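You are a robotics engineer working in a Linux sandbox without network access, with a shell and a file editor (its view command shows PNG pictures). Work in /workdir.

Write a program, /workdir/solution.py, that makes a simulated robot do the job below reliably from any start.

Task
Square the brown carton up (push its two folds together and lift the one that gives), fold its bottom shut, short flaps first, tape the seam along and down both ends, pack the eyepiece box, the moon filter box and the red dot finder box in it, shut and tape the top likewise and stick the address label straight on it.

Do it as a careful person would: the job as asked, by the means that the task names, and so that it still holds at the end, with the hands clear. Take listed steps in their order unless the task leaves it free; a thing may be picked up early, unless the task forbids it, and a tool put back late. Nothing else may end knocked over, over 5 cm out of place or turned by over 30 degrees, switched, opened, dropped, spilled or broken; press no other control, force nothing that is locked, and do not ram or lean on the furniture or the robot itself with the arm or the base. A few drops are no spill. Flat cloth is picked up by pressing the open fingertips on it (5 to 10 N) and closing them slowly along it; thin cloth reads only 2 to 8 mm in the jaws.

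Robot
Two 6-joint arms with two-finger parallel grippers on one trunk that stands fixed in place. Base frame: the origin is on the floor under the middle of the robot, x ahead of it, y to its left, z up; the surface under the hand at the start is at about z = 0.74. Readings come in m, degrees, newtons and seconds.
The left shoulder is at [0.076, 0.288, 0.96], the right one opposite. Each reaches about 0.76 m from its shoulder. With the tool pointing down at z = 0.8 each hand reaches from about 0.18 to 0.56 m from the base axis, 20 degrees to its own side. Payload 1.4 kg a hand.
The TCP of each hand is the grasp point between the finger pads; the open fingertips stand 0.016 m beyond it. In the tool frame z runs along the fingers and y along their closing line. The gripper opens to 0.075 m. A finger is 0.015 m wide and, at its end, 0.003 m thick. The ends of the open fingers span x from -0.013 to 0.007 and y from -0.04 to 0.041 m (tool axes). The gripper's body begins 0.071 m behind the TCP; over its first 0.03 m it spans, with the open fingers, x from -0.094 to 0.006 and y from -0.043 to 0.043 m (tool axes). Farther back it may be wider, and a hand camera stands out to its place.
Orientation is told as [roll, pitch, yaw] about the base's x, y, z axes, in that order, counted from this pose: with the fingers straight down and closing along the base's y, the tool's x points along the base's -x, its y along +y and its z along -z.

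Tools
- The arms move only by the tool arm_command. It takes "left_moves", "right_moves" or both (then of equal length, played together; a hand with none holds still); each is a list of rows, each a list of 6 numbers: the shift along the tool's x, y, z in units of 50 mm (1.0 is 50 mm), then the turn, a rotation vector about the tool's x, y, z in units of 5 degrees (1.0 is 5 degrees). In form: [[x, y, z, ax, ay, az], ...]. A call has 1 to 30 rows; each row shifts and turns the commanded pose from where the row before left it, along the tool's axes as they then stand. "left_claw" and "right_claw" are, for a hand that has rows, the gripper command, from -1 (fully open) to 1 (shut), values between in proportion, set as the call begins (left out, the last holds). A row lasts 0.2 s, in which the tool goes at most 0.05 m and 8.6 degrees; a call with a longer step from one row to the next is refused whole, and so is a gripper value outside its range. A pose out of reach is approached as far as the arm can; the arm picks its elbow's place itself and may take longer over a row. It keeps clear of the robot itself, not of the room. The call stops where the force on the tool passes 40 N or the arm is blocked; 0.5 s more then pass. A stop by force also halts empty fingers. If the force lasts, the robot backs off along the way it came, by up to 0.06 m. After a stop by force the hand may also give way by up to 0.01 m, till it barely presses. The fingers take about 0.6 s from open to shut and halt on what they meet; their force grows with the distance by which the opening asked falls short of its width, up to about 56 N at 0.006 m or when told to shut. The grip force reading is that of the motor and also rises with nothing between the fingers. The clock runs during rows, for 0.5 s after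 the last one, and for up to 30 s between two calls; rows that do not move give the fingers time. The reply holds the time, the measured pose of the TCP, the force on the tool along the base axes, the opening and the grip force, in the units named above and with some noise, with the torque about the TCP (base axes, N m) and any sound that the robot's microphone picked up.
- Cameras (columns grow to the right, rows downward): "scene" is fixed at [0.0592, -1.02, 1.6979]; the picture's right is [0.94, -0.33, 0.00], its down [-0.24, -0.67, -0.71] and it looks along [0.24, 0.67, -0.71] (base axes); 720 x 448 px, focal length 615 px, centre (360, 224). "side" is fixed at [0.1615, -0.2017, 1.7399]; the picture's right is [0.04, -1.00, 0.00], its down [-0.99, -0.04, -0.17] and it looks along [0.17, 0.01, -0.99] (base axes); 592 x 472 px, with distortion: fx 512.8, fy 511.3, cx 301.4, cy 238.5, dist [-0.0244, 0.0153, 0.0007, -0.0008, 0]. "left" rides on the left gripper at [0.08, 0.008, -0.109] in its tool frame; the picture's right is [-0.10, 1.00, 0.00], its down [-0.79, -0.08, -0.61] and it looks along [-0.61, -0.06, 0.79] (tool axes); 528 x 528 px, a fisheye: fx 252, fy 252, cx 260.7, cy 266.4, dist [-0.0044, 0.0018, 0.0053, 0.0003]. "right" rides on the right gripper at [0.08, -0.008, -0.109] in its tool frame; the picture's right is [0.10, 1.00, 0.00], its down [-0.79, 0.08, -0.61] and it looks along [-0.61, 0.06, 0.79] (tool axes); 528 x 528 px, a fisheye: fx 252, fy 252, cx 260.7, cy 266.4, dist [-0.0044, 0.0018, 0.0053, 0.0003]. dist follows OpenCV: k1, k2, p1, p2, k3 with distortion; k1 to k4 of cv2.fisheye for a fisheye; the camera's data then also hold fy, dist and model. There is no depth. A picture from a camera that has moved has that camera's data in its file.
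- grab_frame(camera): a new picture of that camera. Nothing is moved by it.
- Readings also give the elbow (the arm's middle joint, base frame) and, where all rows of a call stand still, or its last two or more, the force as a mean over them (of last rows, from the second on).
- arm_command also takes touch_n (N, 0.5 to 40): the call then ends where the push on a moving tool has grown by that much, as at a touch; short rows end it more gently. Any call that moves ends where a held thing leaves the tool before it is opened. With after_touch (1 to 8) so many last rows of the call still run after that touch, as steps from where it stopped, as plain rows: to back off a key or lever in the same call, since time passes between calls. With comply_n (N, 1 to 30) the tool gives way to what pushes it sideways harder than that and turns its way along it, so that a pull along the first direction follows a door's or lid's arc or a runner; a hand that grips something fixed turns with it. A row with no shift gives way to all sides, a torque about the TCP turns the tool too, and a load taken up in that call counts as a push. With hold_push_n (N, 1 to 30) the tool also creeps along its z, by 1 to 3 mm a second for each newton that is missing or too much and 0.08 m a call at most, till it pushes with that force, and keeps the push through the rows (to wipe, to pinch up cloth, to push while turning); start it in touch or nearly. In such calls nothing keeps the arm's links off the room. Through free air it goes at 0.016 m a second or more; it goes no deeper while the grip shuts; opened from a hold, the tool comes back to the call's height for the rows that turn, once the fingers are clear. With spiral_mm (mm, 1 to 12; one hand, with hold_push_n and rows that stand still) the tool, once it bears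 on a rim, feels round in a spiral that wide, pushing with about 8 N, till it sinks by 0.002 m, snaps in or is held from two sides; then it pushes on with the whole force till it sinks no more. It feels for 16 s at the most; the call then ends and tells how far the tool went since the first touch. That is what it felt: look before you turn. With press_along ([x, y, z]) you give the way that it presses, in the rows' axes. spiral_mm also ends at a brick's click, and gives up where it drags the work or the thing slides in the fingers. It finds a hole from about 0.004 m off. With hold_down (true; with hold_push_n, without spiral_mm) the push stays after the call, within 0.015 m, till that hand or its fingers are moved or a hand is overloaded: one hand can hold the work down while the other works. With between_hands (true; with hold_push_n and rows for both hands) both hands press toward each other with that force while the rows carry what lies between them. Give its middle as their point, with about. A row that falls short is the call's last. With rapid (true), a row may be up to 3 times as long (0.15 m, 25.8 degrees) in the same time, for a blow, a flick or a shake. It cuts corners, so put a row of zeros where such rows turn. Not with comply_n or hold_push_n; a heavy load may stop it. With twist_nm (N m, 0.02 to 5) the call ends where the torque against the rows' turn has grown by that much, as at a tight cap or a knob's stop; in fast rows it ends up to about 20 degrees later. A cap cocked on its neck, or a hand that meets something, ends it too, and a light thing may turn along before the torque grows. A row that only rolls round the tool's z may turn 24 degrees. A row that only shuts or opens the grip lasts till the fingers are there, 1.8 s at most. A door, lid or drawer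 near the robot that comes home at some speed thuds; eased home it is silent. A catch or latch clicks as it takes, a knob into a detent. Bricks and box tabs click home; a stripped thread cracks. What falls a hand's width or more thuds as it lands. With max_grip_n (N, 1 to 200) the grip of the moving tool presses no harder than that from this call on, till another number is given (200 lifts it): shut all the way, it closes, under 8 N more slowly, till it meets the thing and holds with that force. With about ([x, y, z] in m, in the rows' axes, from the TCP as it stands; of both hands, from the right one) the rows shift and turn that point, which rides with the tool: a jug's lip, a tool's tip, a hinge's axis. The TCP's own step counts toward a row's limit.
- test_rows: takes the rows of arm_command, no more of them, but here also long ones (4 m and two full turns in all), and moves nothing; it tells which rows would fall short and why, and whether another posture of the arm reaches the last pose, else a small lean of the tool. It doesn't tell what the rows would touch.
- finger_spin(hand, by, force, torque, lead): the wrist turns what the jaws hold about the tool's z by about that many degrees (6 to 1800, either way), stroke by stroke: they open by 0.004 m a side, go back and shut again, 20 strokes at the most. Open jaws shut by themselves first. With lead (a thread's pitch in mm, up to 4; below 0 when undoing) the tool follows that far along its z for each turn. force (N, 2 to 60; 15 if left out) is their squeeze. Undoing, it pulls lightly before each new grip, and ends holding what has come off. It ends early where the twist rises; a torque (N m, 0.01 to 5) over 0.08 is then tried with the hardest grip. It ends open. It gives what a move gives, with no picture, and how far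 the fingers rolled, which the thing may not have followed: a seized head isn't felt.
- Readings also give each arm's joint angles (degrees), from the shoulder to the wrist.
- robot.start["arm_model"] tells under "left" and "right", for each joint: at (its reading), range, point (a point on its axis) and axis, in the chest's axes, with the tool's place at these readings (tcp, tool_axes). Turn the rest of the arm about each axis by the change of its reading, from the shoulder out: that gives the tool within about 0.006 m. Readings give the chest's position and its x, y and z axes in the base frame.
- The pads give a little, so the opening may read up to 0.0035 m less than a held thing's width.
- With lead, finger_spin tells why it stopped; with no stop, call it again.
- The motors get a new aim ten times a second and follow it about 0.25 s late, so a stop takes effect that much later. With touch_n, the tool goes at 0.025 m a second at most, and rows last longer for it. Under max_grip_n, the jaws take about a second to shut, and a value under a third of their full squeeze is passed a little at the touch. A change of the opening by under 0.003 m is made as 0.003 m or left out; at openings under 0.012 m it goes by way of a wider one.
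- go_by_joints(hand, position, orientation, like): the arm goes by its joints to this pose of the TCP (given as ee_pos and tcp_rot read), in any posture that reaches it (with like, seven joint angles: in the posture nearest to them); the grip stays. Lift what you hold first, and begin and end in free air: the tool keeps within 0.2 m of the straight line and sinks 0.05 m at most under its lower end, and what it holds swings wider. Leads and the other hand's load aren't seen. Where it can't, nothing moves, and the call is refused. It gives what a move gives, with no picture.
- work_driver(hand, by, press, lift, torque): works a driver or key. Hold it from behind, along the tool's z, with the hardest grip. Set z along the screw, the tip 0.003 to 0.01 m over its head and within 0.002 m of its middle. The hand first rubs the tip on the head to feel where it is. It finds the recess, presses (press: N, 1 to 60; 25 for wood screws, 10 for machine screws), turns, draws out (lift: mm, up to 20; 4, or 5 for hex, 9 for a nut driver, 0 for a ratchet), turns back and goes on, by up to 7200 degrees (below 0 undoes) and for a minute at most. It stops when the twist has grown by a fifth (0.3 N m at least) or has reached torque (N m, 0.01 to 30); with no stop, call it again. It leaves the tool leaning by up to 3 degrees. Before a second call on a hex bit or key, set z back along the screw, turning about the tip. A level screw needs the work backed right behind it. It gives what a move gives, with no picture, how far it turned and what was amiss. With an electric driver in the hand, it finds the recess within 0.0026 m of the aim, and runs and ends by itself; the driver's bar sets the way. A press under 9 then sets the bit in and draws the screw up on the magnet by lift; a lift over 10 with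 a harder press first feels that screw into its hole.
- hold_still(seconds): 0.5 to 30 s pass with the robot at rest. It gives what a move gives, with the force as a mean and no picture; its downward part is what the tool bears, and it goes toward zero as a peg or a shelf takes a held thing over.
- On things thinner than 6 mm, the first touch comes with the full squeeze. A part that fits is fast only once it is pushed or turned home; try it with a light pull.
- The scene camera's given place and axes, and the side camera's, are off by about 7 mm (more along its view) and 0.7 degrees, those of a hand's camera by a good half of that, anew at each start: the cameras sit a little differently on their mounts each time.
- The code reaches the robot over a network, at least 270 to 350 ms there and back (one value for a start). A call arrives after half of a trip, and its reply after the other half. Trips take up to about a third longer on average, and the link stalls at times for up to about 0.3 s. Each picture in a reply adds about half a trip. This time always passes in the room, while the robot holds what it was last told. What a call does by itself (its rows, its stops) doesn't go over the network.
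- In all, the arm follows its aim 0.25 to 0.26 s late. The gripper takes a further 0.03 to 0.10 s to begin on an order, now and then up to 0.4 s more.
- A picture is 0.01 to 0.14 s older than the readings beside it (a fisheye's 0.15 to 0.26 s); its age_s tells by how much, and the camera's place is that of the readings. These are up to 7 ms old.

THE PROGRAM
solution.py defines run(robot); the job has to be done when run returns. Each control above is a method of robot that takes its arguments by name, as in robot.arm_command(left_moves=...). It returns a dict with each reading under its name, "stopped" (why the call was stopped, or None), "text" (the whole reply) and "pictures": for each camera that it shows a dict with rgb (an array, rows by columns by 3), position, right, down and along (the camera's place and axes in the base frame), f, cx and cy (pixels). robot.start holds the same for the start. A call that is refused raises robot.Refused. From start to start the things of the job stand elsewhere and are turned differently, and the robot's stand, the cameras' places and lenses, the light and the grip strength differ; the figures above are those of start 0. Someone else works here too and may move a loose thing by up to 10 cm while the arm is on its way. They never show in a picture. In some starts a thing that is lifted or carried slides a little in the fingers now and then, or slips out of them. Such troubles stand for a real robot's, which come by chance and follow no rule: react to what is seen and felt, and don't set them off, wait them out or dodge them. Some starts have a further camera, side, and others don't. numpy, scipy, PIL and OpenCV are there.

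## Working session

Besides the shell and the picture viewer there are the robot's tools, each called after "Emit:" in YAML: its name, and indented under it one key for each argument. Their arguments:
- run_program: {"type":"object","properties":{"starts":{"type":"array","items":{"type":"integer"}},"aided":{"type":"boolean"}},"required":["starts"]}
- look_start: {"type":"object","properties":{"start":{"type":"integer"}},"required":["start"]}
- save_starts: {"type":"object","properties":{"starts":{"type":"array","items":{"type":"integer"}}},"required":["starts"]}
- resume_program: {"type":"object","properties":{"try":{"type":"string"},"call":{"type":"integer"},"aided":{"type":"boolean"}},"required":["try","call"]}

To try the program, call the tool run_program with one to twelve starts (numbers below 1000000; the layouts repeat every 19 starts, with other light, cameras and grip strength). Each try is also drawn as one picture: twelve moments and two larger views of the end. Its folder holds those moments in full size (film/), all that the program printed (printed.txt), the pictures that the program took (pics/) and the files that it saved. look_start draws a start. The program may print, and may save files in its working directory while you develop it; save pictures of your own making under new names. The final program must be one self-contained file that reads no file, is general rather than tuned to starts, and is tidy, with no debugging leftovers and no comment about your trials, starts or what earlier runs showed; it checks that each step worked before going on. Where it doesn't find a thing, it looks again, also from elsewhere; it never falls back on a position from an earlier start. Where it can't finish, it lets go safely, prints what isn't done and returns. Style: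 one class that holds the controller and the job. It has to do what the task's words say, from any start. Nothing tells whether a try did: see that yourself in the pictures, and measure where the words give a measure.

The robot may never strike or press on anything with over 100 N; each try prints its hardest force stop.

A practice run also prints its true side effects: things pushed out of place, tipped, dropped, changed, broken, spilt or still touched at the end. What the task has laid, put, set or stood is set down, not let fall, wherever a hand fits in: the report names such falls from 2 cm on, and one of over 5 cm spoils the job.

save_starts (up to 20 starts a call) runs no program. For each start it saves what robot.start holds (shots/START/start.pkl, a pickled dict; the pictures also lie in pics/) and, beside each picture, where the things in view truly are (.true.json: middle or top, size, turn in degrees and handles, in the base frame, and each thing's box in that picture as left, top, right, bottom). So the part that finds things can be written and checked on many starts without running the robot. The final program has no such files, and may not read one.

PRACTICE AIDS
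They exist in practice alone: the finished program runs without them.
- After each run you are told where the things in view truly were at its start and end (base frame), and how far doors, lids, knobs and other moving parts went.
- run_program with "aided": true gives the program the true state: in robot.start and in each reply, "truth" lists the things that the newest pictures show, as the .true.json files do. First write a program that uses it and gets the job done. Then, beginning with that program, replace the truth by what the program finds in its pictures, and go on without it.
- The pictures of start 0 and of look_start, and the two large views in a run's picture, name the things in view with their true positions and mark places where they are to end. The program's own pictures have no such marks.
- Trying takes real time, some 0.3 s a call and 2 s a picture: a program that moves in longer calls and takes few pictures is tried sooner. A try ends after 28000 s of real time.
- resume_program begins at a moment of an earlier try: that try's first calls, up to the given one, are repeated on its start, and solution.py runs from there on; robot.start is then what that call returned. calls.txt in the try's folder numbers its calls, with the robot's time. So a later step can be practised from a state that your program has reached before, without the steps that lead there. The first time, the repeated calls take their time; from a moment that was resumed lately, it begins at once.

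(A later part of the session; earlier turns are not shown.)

```bash
cd /workdir && cat src/e_strokes.py
```

```text
# ---------------------------------------------------------------- what the hands do to the carton

CORNER, FLAPS = 6, 7
FAR, LEFT_END, NEAR, RIGHT_END = range(4)
ENDS = LEFT_END, RIGHT_END
GROUND, OVERLAP = TABLE + PLY, 0.032
STANDING, RESTING = TABLE + HINGE[0] + FLAP, TABLE + LID


def lying(carton, corner):
    """The carton on its long wall, with that wall where it is and the next one at this angle."""
    def rise(angle):
        return WIDTH / 2 * (heading(carton.yaw) * cos(angle) + Z * sin(angle))

    return carton.changed([0, 1, 2, CORNER], [*(carton.centre + rise(corner) - rise(carton.state[CORNER])), corner])


def folds(carton):
    """The middles of the fold that stays on the table and of the opposite one, which rises."""
    diagonal = carton.axes @ (LENGTH / 2 * X + WIDTH / 2 * heading(carton.state[CORNER]))
    return carton.centre - diagonal, carton.centre + diagonal


def flaps_at(carton, flaps, angle):
    return carton.changed([FLAPS + flap for flap in flaps], angle)


def leaning(about, angles, axes):
    """Each of the orientations, turned by each of the angles."""
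    return (turn(about, np.array(angles, float))[:, None] @ axes).reshape(-1, 3, 3)


BOTH_WAYS = leaning(Z, (0, 180), TOOL_DOWN)


def dragging(hands, carton, target):
    """Two fingertips press on the flat carton and draw it to the target."""
    reaches = []
    for name, along in ((LEFT, -0.1), (RIGHT, 0.11)):
        start, end = (each.centre + along * heading(each.yaw) + 0.005 * Z for each in (carton, target))
        steps = [Step(start + 0.03 * Z, -Z), Step(start, -Z), Step(start, -Z, -6 * Z),
                 Step(end, -Z, -6 * Z + 2 * unit(end - start)), Step(end, -Z), Step(end + 0.03 * Z, -Z)]
        reaches.append(Reach(hands[name].set(0), steps, ANY, ((1 + ANY[:, 2, 2]) / 0.15) ** 2))
    return reaches


def squaring(hands, carton, force):
    """One fingertip on the table pushes the low fold, the other pushes the opposite fold towards it and lifts it."""
    along, across, start = heading(carton.yaw), heading(carton.yaw + 90), carton.state[CORNER]
    steps = {}
    for name, fold, way in zip(HANDS, folds(carton) - vec(PLY, 0.008)[:, None] * Z, (along, -along)):
        steps[name] = [Step(fold - 0.013 * way + 0.025 * Z, -Z), Step(fold - 0.013 * way, -Z, -2.5 * Z)]
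    steps[LEFT] += [steps[LEFT][1], steps[LEFT][1]._replace(force=3 * along - 2.5 * Z)]
    steps[RIGHT] += [Step(fold + shift * along + 0.001 * Z, -Z) for shift in (0.013, -0.013 - OVERLAP)]
    for corner, push, shift, lean in ((2, 12, 0, 0), (8, 14, 0, 0), (8, force - 4, 0, 0), (11, force, 0, 0), (22, 18, 0, 0),
                                      (32, 13, 0, 0), (45, 10, 0, 0), (60, 6, 0, 0), (72, 4, 0, 0), (83, 3, 0, 2),
                                      (83, 3, 0.001, 4), (86, 3, 0.07, 15), (100, 3, 0.1, 24), (114, 3, 0.1, 26)):
        low, high = folds(lying(carton, max(corner, start))) + shift * along
        push = min(push, 500 / start) * unit(high - low)
        steps[LEFT].append(Step(low + 0.014 * Z, along, push * (X + Y), turn(across, -lean)) if shift else
                           Step(low, along, push - 2 * Z, turn(across, -lean)))
        steps[RIGHT].append(Step(high - 0.008 * Z, -along, 0.4 * Z - push))
    pitches, reaches = np.arange(-16, 17, 4), []
    for name, lean in ((LEFT, -30), (RIGHT, 6)):
        offered = leaning(along, pitches, turn(across, lean) @ turn(Z, carton.yaw + 90) @ BOTH_WAYS)
        reaches.append(Reach(hands[name].set(0), steps[name], offered, np.repeat(pitches / 8, 2) ** 2, berth=0.008))
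    return reaches


def overbending(hands, carton):
    """The fingers' slanted back takes the upper fold far past square; the other hand keeps the carton from sliding."""
    along, across, low, start = heading(carton.yaw), heading(carton.yaw + 90), folds(carton)[0], carton.state[CORNER]
    stop, presser = [], []
    for corner, gap, force, lean, back, lift in (
            (start, 0.025, 0, 20, 0.02, 0.025), (start, 0.003, 0, 20, 0.01, 0), (start, 0, 1.5, 20, 0, 0),
            (max(start + 9, 80), 0, 3, 10, 0, 0), (95, 0, 4, 0, 0, 0), (110, 0, 5, -18, 0, 0), (110, 0, 5, -24, 0.02, 0.012),
            (112, 0, 5, -26, 0.14, 0.12), (125, 0, 6, -26, 0.15, 0.13), (138, 0, 6, -26, 0.15, 0.13),
            (115, 0, 1, -24, 0.15, 0.13), (90, 0.005, 0, -20, 0.15, 0.13), (80, 0.03, 0, -20, 0.15, 0.13)):
        bent, twist = lying(carton, corner), turn(across, lean)
        way = twist @ unit(-0.9 * along - Z)
        stop.append(Step(low - back * along + lift * Z, along, (force / 2 * along - 2 * Z) * (back == 0), work=bent.boxes))
        presser.append(Step(folds(bent)[1] - (PLY + gap) * way, None, force * way, twist))
    pitches = np.arange(-20, 21, 5)
    return [Reach(hands[LEFT].set(0), stop, ANY, berth=0.004),
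            Reach(hands[RIGHT].set(0), presser, leaning(along, pitches, turn(Z, carton.yaw) @ BOTH_WAYS[1:]),
                  (pitches / 12) ** 2, vec(-0.035, 0, -0.004))]


def between(start, end, share):
    return start.changed(slice(6), start.state[:6] + share * (end.state[:6] - start.state[:6]))


def raising(start, end, bend):
    """The poses in which the carton is taken from lying to standing, at first with its upper flap bent out a little."""
    poses = []
    for share in np.linspace(0, 1, 7)[1:]:
        carton = between(start, end, share)
        roll = carton.state[5]
        poses.append(carton.changed(2, TABLE + (end.centre[2] - TABLE) * cos(roll) + (start.centre[2] - TABLE) * sin(roll) + 0.008))
    return [flaps_at(start, [NEAR], -bend), *poses, end]


def laying(start, end):
    """The poses in which the carton, tilted onto one of its open flaps, is drawn along and then rolled over that flap."""
    def on_foot(share, roll, lift=0.0):
        pose = between(start, end, share).changed(5, roll)
        return pose.changed(slice(3), (1 - share) * feet[0] + share * feet[1] - pose.axes @ foot + lift * Z)

    foot = vec(0, -WIDTH / 2 - PLY, STANDING - TABLE)
    feet = [(carton.centre + carton.axes @ foot) * (X + Y) + TABLE * Z for carton in (start, end)]
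    return [on_foot(*pose) for pose in ((0, 180), (0.15, 170), (0.55, 164), (1, 160), (1, 150, -0.002), (1, 138, -0.003),
                                        (1, 126, -0.003), (1, 113), (1, 100), (1, 90))]


def pinching(hand, cartons, flap, aside):
    """A hand takes a long flap by its free edge, holds it while the carton passes through these poses, and leaves."""
    def step(carton, out):
        centre, _, axes = carton.boxes[4 + flap]
        return Step(centre + axes @ vec(aside, 0, out), twist=axes * vec(1, -1, 1), work=carton.boxes)

    steps = [step(cartons[0], 0.065), *(step(carton, 0.018) for carton in cartons), step(cartons[-1], 0.065)]
    return Reach(hand.set(0.045), steps, leaning(Y, range(-77, 78, 7), BOTH_WAYS))


def waiting(hand, work=()):
    """A hand that keeps out of the way on its own side."""
    return Reach(hand, [Step(vec(0.33, 0.4 * SIDE[hand.name], 1.03), work=work)], ANY, 1 + ANY[:, 2, 2], berth=0.03)


def squeezing(hands, cartons, pivot, follow):
    """Two fingertips take the carton by its short walls, between which it is free to swing, and carry it along."""
    reaches = []
    for name in HANDS:
        side, steps, dislike = np.sign(cartons[0].axes[1, 0]) * SIDE[name], [], 0
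        for carton, gap, push in [(cartons[0], 0.025, 0), (cartons[0], 0, 0), *((each, 0, 6.5) for each in cartons), (cartons[-1], 0.025, 0)]:
            centre, _, axes = carton.boxes[LEFT_END if side > 0 else RIGHT_END]
            inward, twist = axes[:, 1], turn(Z, follow * wrapped(carton.yaw - cartons[0].yaw))
            face = centre + axes @ vec(side * pivot[1], -PLY / 2, pivot[2])
            steps.append(Step(face - gap * inward, inward, push * (0.1 * Z - side * carton.axes[:, 0]), twist,
                              [Box(face + 0.1 * inward, vec(0.17, 0.1, 0.17), axes)]))
            slant = np.abs(inward @ twist @ ANY)  # Only a corner of the fingertip lets the carton swing.
            dislike = np.maximum(dislike, (np.maximum(vec(0.25, 0.4, 0.6) - slant, 0) ** 2).sum(1) / 0.08 ** 2)
        reaches.append(Reach(hands[name].set(0), steps, ANY, dislike))
    return reaches


class Fold(Reach):
    """A fingertip that folds an upper flap from where it stands to a goal. Open jaws push with a pad, which does not slip."""

    def __init__(self, hand, carton, flap, goal, radius, aside=0.0):
        self.carton, self.flap, self.goal, self.radius, self.aside = carton, flap, goal, radius, aside
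        self.start, self.out = carton.state[FLAPS + flap], -carton.boxes[flap].axes[:, 1]
        steps = [self.step(self.start, 0.014, 0.028), self.step(self.start, 0.012)]
        steps += [self.step(angle) for angle in np.linspace(self.start + 15, goal, 5)]
        dislike = 0
        if hand.width:
            askew, lean = np.abs(np.cross(self.out, Z) @ ANY)[:, 1], -(self.out @ ANY)[:, 2]
            dislike = (askew / 0.25) ** 2 + ((lean - 0.35) / 0.12) ** 2
        super().__init__(hand, steps, ANY, dislike, berth=0.008)

    def step(self, angle, gap=0.0, beyond=0.0):
        boxes = flaps_at(self.carton, [self.flap], angle).boxes
        centre, _, axes = boxes[4 + self.flap]
        point = centre + axes @ vec(self.aside, PLY / 2 + gap, self.radius + beyond - FLAP / 2)
        force = np.interp(angle, (0, 15, 45, 80), (0.5, 6.5, 6, 3.5)) if self.start < 20 else 2.5
        force = -force * (gap == 0) * (axes[:, 1] + np.interp(angle, (15, 50), (0.25, 0)) * Z)
        return Step(point, -axes[:, 1], force, turn(axes[:, 0], np.interp(angle, (100, 150), (0, -16))), boxes)

    def working_point(self, step, axes):
        outward = axes[..., 1] * np.sign(axes[..., 1] @ self.out)[..., None]
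        return fingertip(axes, step.way) + outward * (self.hand.width / 2 + 0.002 * (self.hand.width > 0))

    def angle(self, point):
        """The flap's angle when the fingertip is at the point."""
        centre, _, axes = flaps_at(self.carton, [self.flap], 0).boxes[4 + self.flap]
        _, out, up = (point - centre) @ axes + vec(0, PLY / 2, FLAP / 2)
        return np.degrees(np.arctan2(-out, up) + PLY / self.radius)


class Brace(Reach):
    """A fingertip across the carton from a fold, which takes that fold's push."""

    def __init__(self, hand, fold):
        opposite, self.fold = (fold.flap + 2) % 4, fold
        centre, _, axes = fold.carton.boxes[opposite]
        self.point = centre + axes @ vec(fold.aside, -PLY / 2, 0.07 if fold.carton.state[FLAPS + opposite] < 10 else 0.038)
        super().__init__(hand, [self.step(0, 0.016, 0.028), self.step(0, 0.012), self.step(20)], ANY, berth=0.008)

    def step(self, angle, gap=0.0, beyond=0.0):
        way, pushing = self.fold.out, self.fold.step(angle, gap)
        return Step(self.point - gap * way + beyond * Z, way, -way * dot(pushing.force, way), work=pushing.work)


def folding(hands, carton, pusher, flap):
    """One hand folds a flap and the other braces the carton, so that their pushes cancel but for a twist towards square."""
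    aside = np.clip(0.0008 * (90 - carton.state[CORNER]), -0.007, 0.007) * (flap in ENDS)
    fold = Fold(hands[pusher].set(0.03), carton, flap, 98 if flap in ENDS else 90, 0.06, aside)
    return [fold, Brace(hands[OTHER[pusher]].set(0), fold)]


def overfolding(hands, carton):
    """The two hands take both short flaps so far in that they spring back to level."""
    return [Fold(hands[name].set(0), carton, flap, 152, 0.053) for name, flap in zip(HANDS, ENDS)]


# ---------------------------------------------------------------- what the hands do with the tape gun and the goods

GUN_WEIGHT, HANDLE, GUN_OPENING, ROLLER_RADIUS = 4.5, 0.022, 0.056, 0.012
HOVER, PINCH = 0.012, vec(0, 0.016 - LABEL[1] / 2, 0)
TAPING_GRIP = vec(-0.05, -0.018, -0.005), turn(Y, -10) @ BOTH_WAYS[1]
TURNING_GRIP = vec(-0.085, -0.018, -0.005), BOTH_WAYS[0]
FLOOR = TABLE + 0.009
STOWAGE = {"red dot finder box": (-0.027, 0.011, FLOOR), "eyepiece box": (0.024, 0.023, FLOOR),
           "moon filter box": (0, 0.026, FLOOR + 0.044)}
STOWING_GRIPS = (0, 0.024), (8, 0.022), (13, 0.017), (17, 0.013)
END, TOP = LENGTH / 2 + PLY + ROLLER_RADIUS, LID + ROLLER_RADIUS


def in_tool(thing, tcp, axes):
    return thing.posed((thing.centre - tcp) @ axes, axes.T @ thing.axes)


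def taking(hand, things, grip):
    """Down to the grip (a place and an orientation in the thing's frame) on the thing in each of these poses."""
    steps = [Step(thing.centre + thing.axes @ grip[0] + up * Z, twist=thing.axes, work=thing.boxes) for thing in things for up in (0.06, 0)]
    return Reach(hand, steps, grip[1][None], berth=0.008)


def placing(hand, things):
    """The held thing through these poses."""
    return Reach(hand, [Step(thing.centre, twist=thing.axes) for thing in things], hand.held.axes.T[None], at=hand.held.centre, berth=0.008)


def raised(thing, height):
    return thing.changed(2, thing.centre[2] + height)


def roller_step(carton, along, up, tilt, push=0.0, press=0.0):
    """The gun's roller along the seam from the middle and above the top; the gun leans forward by the tilt."""
    seam, level = heading(carton.yaw), turn(Z, carton.yaw)
    return Step(carton.centre + along * seam + (TOP + up) * Z, None, push * seam - press * Z,
                level @ turn(Y, tilt) @ np.column_stack([-Z, -X, Y]))


def taping(hands, carton):
    """The gun's way up the first end and on, with the other hand on both flaps; then the rest, with it beside the seam."""
    def rolling(*steps):
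        return Reach(gun, [roller_step(carton, *step) for step in steps], held.axes.T[None], at=held.centre + held.axes @ ROLLER)

    def holding(along, across, force, way=-Z):
        point = carton.centre + level @ vec(along, across, LID)
        return [Step(point + 0.075 * Z, way), Step(point + 0.007 * Z, way, -0.5 * force * Z), Step(point, way, -force * Z, work=shut)]

    level, shut = turn(Z, carton.yaw), flaps_at(carton, range(4), 90).boxes
    held = hands[RIGHT].held or in_tool(Thing(gun_parts, ZERO), *TAPING_GRIP)
    gun = hands[RIGHT].set(HANDLE, held, GUN_WEIGHT)
    gun.tool = np.vstack([gun.tool, [*(held.centre + held.axes @ BUTT), 0.036]])  # The robot keeps wide of its other arm.
    ready = holding(0.065, -0.1, 0)[0]
    return ([rolling((-END - 0.025, -0.07, -10), (-END, -0.07, -10, 7), (-END, -0.036, -10, 7, -2), (-END, -0.014, -10, 7, -2),
                     (0.005 - END, -0.002, -10, 5, 1), (0.015 - END, 0, -10, 2, 5), (-0.05, 0, -4, 1, 7)),
             Reach(hands[LEFT].set(0.072), holding(0.055, 0, 15, None), leaning(level[:, 1], range(-60, 61, 6), level @ BOTH_WAYS),
                   at=vec(-0.003, 0, TIP + 0.003))],
            [rolling((-0.05, 0, -4, 1, 7), (0, 0, 15, 1, 7), (0.04, 0, 30, 1, 7), (0.075, 0, 42, 1, 7), (END - 0.015, 0, 42, 0, 4.5),
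                     (END + 0.007, -0.004, 42, 1.5, 1), (END + 0.007, -0.028, 42, 0, 1), (END, -0.028, 42, -5, 1),
                     (END, -0.073, 42, -5, 2), (END, -0.07, 32, -4),
                     (END, -0.065, 22, -4), (END + 0.02, -0.06, 36), (END + 0.02, 0.02, 42)),
             Reach(hands[LEFT].set(0), [ready] * 3 + holding(0.065, -0.05, 13), ANY)])


def box_grip(box, lean, inset):
    """A grip on the upper sides of a box, this far from the end that is on the side of the hand's camera."""
    size = box.state[6:]
    return vec(0, size[1] / 2 - inset, size[2] / 2 + 0.004 + 0.0002 * max(lean, 0)), turn(X, lean) @ np.column_stack([Y, X, -Z])


def stowing(hand, carton, side, along, across, floor):
    """Ways to lower the held box across the carton, with the camera outside on that side, each after what it costs."""
    size, yaw = hand.held.state[6:], carton.yaw + 90 - 90 * side * np.sign(hand.held.axes[0, 1])
    for tilt in range(-21, 22, 6):
        z = floor + size[2] / 2 * cos(tilt) + size[0] / 2 * abs(sin(tilt))
        poses = [hand.held.changed(slice(6), (*(carton.centre + carton.axes @ vec(along, side * across * share, 0))[:2], height,
                                              yaw, tilt + more * np.sign(tilt), 0))
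                 for share, height, more in ((0.3, 0.975, 15), (1, 0.87, 6), (1, z + HOVER + 0.007 * (floor == FLOOR), 0))]
        yield (tilt / 12) ** 2, placing(hand, poses)


def far_side(carton):
    """The long side of the carton that faces away from the left arm."""
    return np.sign(carton.axes[:, 1] @ (carton.centre - vec(0.06, 0.3, 0)))


def label_grip(azimuth, flip):
    """An orientation, in the label's axes, of jaws that close on its faces."""
    return turn(Z, azimuth) @ turn(Y, flip) @ np.column_stack([-X, Z, Y])


def by_free_end(hand, label, grip, places, pitches, work=()):
    """Fingers at places (back, up) from the label's free end, which they bend up by one of the pitches."""
    steps = [Step(label.centre + label.axes @ (PINCH - back * grip[:, 2] + up * Z), twist=label.axes, work=work) for back, up in places]
    return Reach(hand, steps, leaning(X, -pitches, grip), ((pitches - pitches[0]) / 25) ** 2, TIP * Z, 0.008)


def peeling(hand, feeder, grip):
    return by_free_end(hand.set(0.036), feeder, grip, ((0.04, 0), (0, 0), (0.002, 0.022), (0.025, 0.1)), np.arange(10, 46, 5), feeder.boxes[1:])


def labelling(hand, label, grip):
    """Fingers that lay the label down, its far end first, and draw back from it."""
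    return by_free_end(hand.set(0), label, grip, ((-0.005, 0.11), (-0.005, 0.05), (-0.002, 0.028), (0, 0.016), (0.035, 0.018), (0.06, 0.06)),
                       np.arange(20, 46, 5))


def pressing(hand, label, places, force):
    """Open fingertips that press on the label at each of the places along it."""
    steps = []
    for along in places:
        point = label.centre + along * label.axes[:, 1]
        steps += [Step(point + 0.018 * Z), Step(point, force=-force * Z), Step(point + 0.018 * Z)]
    offered = leaning(label.axes[:, 0], range(-48, 49, 6), turn(Z, label.yaw + 90) @ BOTH_WAYS)
    return Reach(hand.set(0.04), steps, offered, ((1 + offered[:, 2, 2]) / 0.2) ** 2, vec(-0.003, 0, TIP))
```

```bash
cd /workdir && cat src/f_control.py
```

```text
# ---------------------------------------------------------------- the controller and the job

FAST, STEADY, GENTLE = 0.24, 0.09, 0.045
JOINT_FRICTION = np.radians([0.22, 0.55, 0.55, 0.45, 0.4, 0.4])
SURVEY = (((0.33, 0.2, 1.02), (0, -10, 0)), ((0.42, 0.25, 0.96), (0, 0, 0)), ((0.4, 0.15, 1.0), (-40, -20, 0)),
          ((0.38, 0.1, 1.0), (-30, -15, 20)), ((0.4, 0.1, 1.0), (-85, -45, 0)))
SIDES = {LEFT: vec(-0.3, 1, 1.1), RIGHT: vec(0.1, -1, 1.1)}
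OTHER_SIDES = {LEFT: vec(-0.6, 0.5, 1.3), RIGHT: vec(-0.7, -0.6, 1.2)}

Load = namedtuple("Load", "name hand origin opening")


class Unfinished(Exception):
    """A step that could not be done."""


class Job:
    def __init__(self, robot):
        self.robot, self.reading = robot, robot.start
        self.calibration = Calibration()
        self.hands = {name: Hand(name, self.calibration, OPEN) for name in HANDS}
        self.aim = {name: self.read_joints(name) for name in HANDS}
        self.play = {name: np.zeros(6) for name in HANDS}
        self.things = {"table": Thing(table_parts, (0.15, 0, TABLE))}
        self.sounds, self.astray, self.load, self.gun_home = "", set(), None, None
        self.scene_eye = vec(*robot.start["pictures"]["scene"]["position"])

    # ------------------------------------------------------------ moving

    def call(self, control, **arguments):
        try:
            reply = getattr(self.robot, control)(**arguments)
        except self.robot.Refused as refusal:
            raise Unfinished(f"the robot refused {control}: {refusal}") from refusal
        self.reading, self.sounds = {**self.reading, **reply}, self.sounds + reply.get("heard", "")
        return reply

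    def read_joints(self, name):
        axes = Rotation.from_euler("xyz", self.reading[f"{name}_tcp_rot"], degrees=True).as_matrix() @ TOOL_DOWN
        return inverse(name, vec(*self.reading[f"{name}_ee_pos"]), axes)

    def joints(self, name):
        return self.read_joints(name) + self.calibration.offsets(name)

    def arm(self, name):
        return forward(name, self.joints(name))

    def spheres(self, name):
        return self.hands[name].spheres(self.joints(name))

    def boxes(self, *but):
        return [MOUNT] + [box for name, thing in self.things.items() if name not in but for box in thing.boxes]

    def move(self, paths, speed=FAST, rest=0, **options):
        """Leads the tools straight from one set of joint angles to the next. Returns whether nothing stopped them."""
        poses, aims = {}, {}
        for name, path in paths.items():
            aims[name] = [self.aim[name]]
            for order in self.hands[name].order(np.array(path)):
                change = order - aims[name][-1] + self.play[name]
                self.play[name] = np.clip(self.play[name] + 2 * change, -JOINT_FRICTION, JOINT_FRICTION)
                aims[name].append(order + self.play[name])
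            if not np.isfinite(aims[name]).all():
                raise Unfinished(f"a place is out of the {name} hand's reach")
            poses[name] = forward(name, np.array(aims[name]))
        spin = min(42, 15 + 150 * speed)
        times = np.max([np.maximum(norm(np.diff(arm.tcp, axis=0)) / speed, apart(arm.axes[1:], arm.axes[:-1]) / spin)
                        for arm in poses.values()], 0)
        times = np.r_[0, np.cumsum(times + 1e-6)]
        ticks = np.r_[np.linspace(0, times[-1], int(times[-1] / 0.2) + 2), [times[-1]] * rest]
        rows = {}
        for name, arm in poses.items():
            tcp, axes = interp1d(times, arm.tcp, axis=0)(ticks), Slerp(times, Rotation.from_matrix(arm.axes))(ticks)
            rows[name] = np.hstack([axes[:-1].inv().apply(np.diff(tcp, axis=0)) / 0.05,
                                    (axes[:-1].inv() * axes[1:]).as_rotvec(degrees=True) / 5])
            self.aim[name] = aims[name][-1]
        for first in range(0, len(ticks) - 1, 30):
            moves = {f"{name}_moves": rows[name][first:first + 30].tolist() for name in paths}
            claws = {f"{name}_claw": 1 if self.hands[name].held else 1 - 2 * self.hands[name].width / OPEN for name in paths}
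            reply = self.call("arm_command", **moves, **claws, **options)
            ended = reply["stopped"] or "out of reach" in reply["text"]
            if ended:
                self.aim.update({name: self.read_joints(name) for name in (HANDS if reply["stopped"] else paths)})
                self.astray = set() if reply["stopped"] else self.astray | set(paths)
            self.check_hold()
            if ended:
                return False
        return True

    def check_hold(self):
        """Ends the step if the load has slipped out of the fingers, and notes that it lies somewhere below them."""
        if self.load and self.reading[f"{self.load.hand}_grip_width"] < self.hands[self.load.hand].width - 0.008:
            (name, hand, origin, opening), self.load = self.load, None
            arm = self.arm(hand)
            self.things[name] = origin.changed(slice(2), (arm.tcp + arm.axes @ self.hands[hand].held.centre)[:2])
            self.hands[hand] = self.hands[hand].set(opening)
            raise Unfinished(f"the {name} slipped out of the fingers")

    def routes(self, goals):
        """Moves that bring the hands to their goals through free air: together if they can, else one by one."""
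        boxes = self.boxes()
        for berth, order in itertools.product((0.025, 0.008), itertools.permutations(goals)):
            now, paths = {name: self.joints(name) for name in HANDS}, {}
            for name in order:
                other = OTHER[name]
                path = route(self.hands[name], now[name], goals[name], boxes, self.hands[other].spheres(now[other]), berth)
                if path is None:
                    break
                paths[name], now[name] = resampled(path, 30), goals[name]
            else:
                if len(paths) == 2:
                    gaps = between_spheres(*(self.hands[name].spheres(path) for name, path in paths.items())).min(1)
                    if gaps.min() > min(0.03, gaps[0] - 0.003, gaps[-1] - 0.003):
                        return [paths]
                return [{name: path} for name, path in paths.items()]
        raise Unfinished("no free way was found for the hands")

    def travel(self, goals, rest=0):
        for _ in range(3):
            if all(self.move({name: path[1:] for name, path in paths.items()}, rest=rest) for paths in self.routes(goals)):
                for name in self.astray & set(goals):  # After a row that fell short the commanded pose is known only roughly.
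                    self.astray.remove(name)
                    aim = forward(name, self.aim[name])
                    angles = Rotation.from_matrix(aim.axes @ TOOL_DOWN).as_euler("xyz", degrees=True)
                    self.call("go_by_joints", hand=name, position=aim.tcp.tolist(), orientation=angles.tolist())
                return
        raise Unfinished("the hands were stopped on their way")

    def plan(self, *reaches, but=(), beside=False):
        """Plans the reaches among all things but the named ones and, if asked, beside the other hand as it stands."""
        parked = [self.spheres(OTHER[reaches[0].hand.name])] if beside else []
        for reach in reaches:
            reach.prefer(self.joints(reach.hand.name))
        return plan(reaches, self.boxes(*but), parked)

    def begin(self, *reaches, rest=0):
        """Brings the hands of planned reaches to their first steps."""
        if any(reach.axes is None for reach in reaches):
            raise Unfinished("the hands cannot get at the work")
        self.hands.update({reach.hand.name: reach.hand for reach in reaches})
        self.travel({reach.hand.name: reach.joints(reach.steps[0])[0] for reach in reaches}, rest)

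    def where(self, reach, step):
        """Where the point is that the hand is to bring to the step."""
        arm = self.arm(reach.hand.name)
        return arm.tcp + reach.working_point(step, arm.axes)

    def follow(self, steps, speed=GENTLE, gain=0.0, rest=0, **options):
        """Takes each reach through its steps; with a gain, makes up for that share of the miss from then on."""
        done = self.move({reach.hand.name: [reach.joints(step)[1] for step in path] for reach, path in steps.items()},
                         speed, rest, **options)
        for reach, path in steps.items():
            reach.bias = np.clip(reach.bias + gain * (path[-1].point - self.where(reach, path[-1])), -0.03, 0.03)
        return done

    def settle(self, steps, speed=GENTLE, within=0.0025):
        """Brings each reach exactly to its step in free air."""
        for _ in range(3):
            self.follow({reach: [step] for reach, step in steps.items()}, speed, gain=0.8)
            if all(norm(step.point - self.where(reach, step)) < within for reach, step in steps.items()):
                return

    def feel(self, steps, speed=0.035):
        """Presses on each step's place and, along the force, takes where the hand comes to rest for that place."""
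        self.follow({reach: [step] for reach, step in steps.items()}, speed)
        for reach, step in steps.items():
            way = unit(step.force)
            reach.bias = reach.bias + way * dot(self.where(reach, step) - step.point - reach.bias, way)

    def withdraw(self, shifts, speed=0.12):
        """Shifts hands from where they are, with no push left in them."""
        goals = {name: inverse(name, self.arm(name).tcp + shift, self.arm(name).axes) for name, shift in shifts.items()}
        for _ in range(2):
            if self.move({name: [goal] for name, goal in goals.items() if np.isfinite(goal).all()}, speed):
                return

    def carry_on(self, reaches, first, last=None, speed=GENTLE, **options):
        return self.follow({reach: reach.steps[first:last] for reach in reaches}, speed, **options)

    # ------------------------------------------------------------ looking

    def view(self, camera):
        picture = self.call("grab_frame", camera=camera)["pictures"][camera]
        view = View(camera, picture, self.read_joints(camera) if camera in HANDS else None)
        view.readings = {name: (self.hands[name], self.read_joints(name)) for name in HANDS}
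        return view

    def sight(self, views):
        sight = Sight(views, self.calibration)
        for view in sight.views:
            spheres = [hand.spheres(joints + self.calibration.offsets(name)) for name, (hand, joints) in view.readings.items()]
            view.mask(*(np.concatenate(column) for column in zip(*spheres)))
        return sight

    def look(self, target, sides=SIDES, away=0.21):
        """Pictures of the target from the fixed camera and from the hands, as nearly as can be from the given sides."""
        at, reaches = vec(0.04, 0, away), []
        for name, side in sides.items():
            toward = ANY @ unit(vec(0.08, 0, -0.109) - at)
            reaches.append(Reach(self.hands[name], [Step(target)], ANY, 12 * (1 - toward @ unit(side)), at, 0.03))
            reaches[-1].prefer(self.joints(name))
        line = Rotation.align_vectors([self.scene_eye - target], [X])[0].as_matrix()
        parked = [self.spheres(name) for name in HANDS if name not in sides]
        for clear in ([Box(target + 0.3 * line[:, 0], vec(0.3, 0.04, 0.04), line)], []):
            if plan(reaches, self.boxes() + clear, parked) < FEASIBLE:
                self.begin(*reaches, rest=1)
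                break
        return self.glance(sides)

    def glance(self, names=HANDS):
        return self.sight([self.view(camera) for camera in (*names, "scene")])

    def find_things(self, sight):
        """Each thing as the pictures show it, with the share of its outline that was found."""
        found = {name: self.find_box(sight, name) for name in GOODS}
        red = sight.spot("red", 0.03, (0.15, -0.7, 0.79), (0.7, -0.25, 0.79))
        for name, guess, spans in (
                ("board", Thing(solid, found["moon filter box"][0].centre * (X + Y) + (TABLE + BOARD[2] / 2) * Z,
                                found["eyepiece box"][0].yaw, shape=BOARD), (0.016, 0.016, 10)),
                ("gun", Thing(gun_parts, (red[0] + 0.03, red[1], TABLE + 0.029), colour="red"), (0.11, 0.06, 30)),
                ("feeder", Thing(feeder_parts, (0.55, 0.18, TABLE + 0.075), -90, colour="white"), (0.15, 0.18, 45)),
                ("sign", Thing(sign_parts, (0.65, -0.15, TABLE), colour="white"), (0.15, 0.2, 0)),
                ("carton", Thing(carton_parts, (0.42, -0.2, GROUND + 0.0026), -80, 0, 90, [2] + [0] * 8), (0.15, 0.15, 30))):
            found[name] = sight.locate([guess], spans, others=[box for thing, _ in found.values() for box in thing.boxes])
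        return found

    @staticmethod
    def find_box(sight, name):
        size, colour = GOODS[name]
        z = TABLE + BOARD[2] + size[2] / 2
        place = sight.spot(colour, 0.02, (0.15, -0.15, z), (0.65, 0.5, z))
        return sight.locate([Thing(solid, place, shape=size, colour=colour)], (0.016, 0.016, 90), count=2)

    def survey(self):
        """Looks at the table from several places, finds all things and calibrates the arms by what they saw."""
        for shift in (ZERO, vec(-0.04, 0.03, 0.04)):
            views = []
            for position, (yaw, pitch, roll) in SURVEY:
                self.travel({name: inverse(name, (position + shift) * vec(1, side, 1) + 0.07 * (side - 1) * Y,
                                           turn(Z, side * yaw) @ turn(Y, pitch) @ turn(X, side * roll) @ TOOL_DOWN)
                             for name, side in SIDE.items()}, rest=1)
                views += [self.view(name) for name in HANDS]
            for name in HANDS:
                self.calibration.learn_mounting([view for view in views if view.name == name])
            sight = self.sight(views + [self.view("scene")])
            sight.tie()
            found = self.find_things(sight)
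            things, scores = sight.fit([thing for thing, _ in found.values()], [ON_TABLE] * len(found),
                                       reaches=(8, 6, 4, 3, 2, 2), keep=True)
            if min(scores) > 0.4:
                sight.teach(self.calibration)
                self.things.update(zip(found, things))
                self.things["table"] = Thing(table_parts, (self.things["sign"].centre[0] - 0.385, 0, TABLE))
                return
        raise Unfinished("not all things were found on the table")

    def find_carton(self, sight, guesses, spans, scans):
        others, lies, opened = self.boxes("carton", "table"), guesses[0].state[5] > 0, len(guesses) > 1 or guesses[0].state[CORNER] > 15
        spread = np.r_[ON_TABLE + (0, 0, 0.005 * (lies and opened), 0), 0, 0, 5 * opened, [0 if lies else 3] * 8]
        carton, score = sight.locate(guesses, spans, spread, others, 5 if len(guesses) > 1 else 2)
        if scans:
            for index, values in scans:
                carton = sight.scan(carton, index, values, others)
            (carton,), (score,) = sight.fit([carton], [spread], others)
        if lies:
            corner = np.clip(carton.state[CORNER], 2, 135)
            carton = carton.changed([2, CORNER], (GROUND + WIDTH / 2 * sin(corner), corner))
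        return carton, score

    def track(self, *guesses, scans=(), instead=None, sides=SIDES, away=0.21):
        """Finds the carton near one of the guesses, or else as it is instead; scans holds (index, values) for unsure angles."""
        self.carton = guesses[0]
        for spans, sides in (((0.035, 0.035, 10), sides), ((0.16, 0.16, 35), OTHER_SIDES)):
            sight = self.look(guesses[0].centre + 0.03 * Z, sides, away)
            found = [self.find_carton(sight, guesses, spans, scans)] + ([self.find_carton(sight, [instead], spans, ())] if instead else [])
            carton, score = max(found, key=lambda pair: pair[1])
            if score > 0.48:
                self.carton = carton
                return sight
        raise Unfinished("the carton was lost from sight")

    def find(self, name, hand):
        """Finds a loose thing anew: near where it was, or else anywhere around."""
        thing, others = self.things[name], self.boxes(name, "table")
        for sides, spans in (({hand: SIDES[hand]}, (0.02, 0.02, 10)), (OTHER_SIDES, (0.13, 0.13, 90))):
            spread = ON_TABLE + (0, 0, 0.004 * (name in GOODS and len(sides) > 1), 0)
            found, score = self.look(thing.centre, sides, 0.17).locate([thing], spans, spread, others)
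            if score > 0.45:
                self.things[name] = found
                return
        raise Unfinished(f"the {name} was lost from sight")

    def stayed(self, name, hand):
        """Whether a thing is still where it was, as the hand above it sees."""
        thing = self.things[name]
        found, score = self.glance([hand]).locate([thing], (0.007, 0.007, 0), others=self.boxes(name, "table"), count=1)
        return score > 0.45 and norm(found.centre - thing.centre) < 0.007

    @property
    def carton(self):
        return self.things["carton"]

    @carton.setter
    def carton(self, carton):
        self.things["carton"] = carton
```

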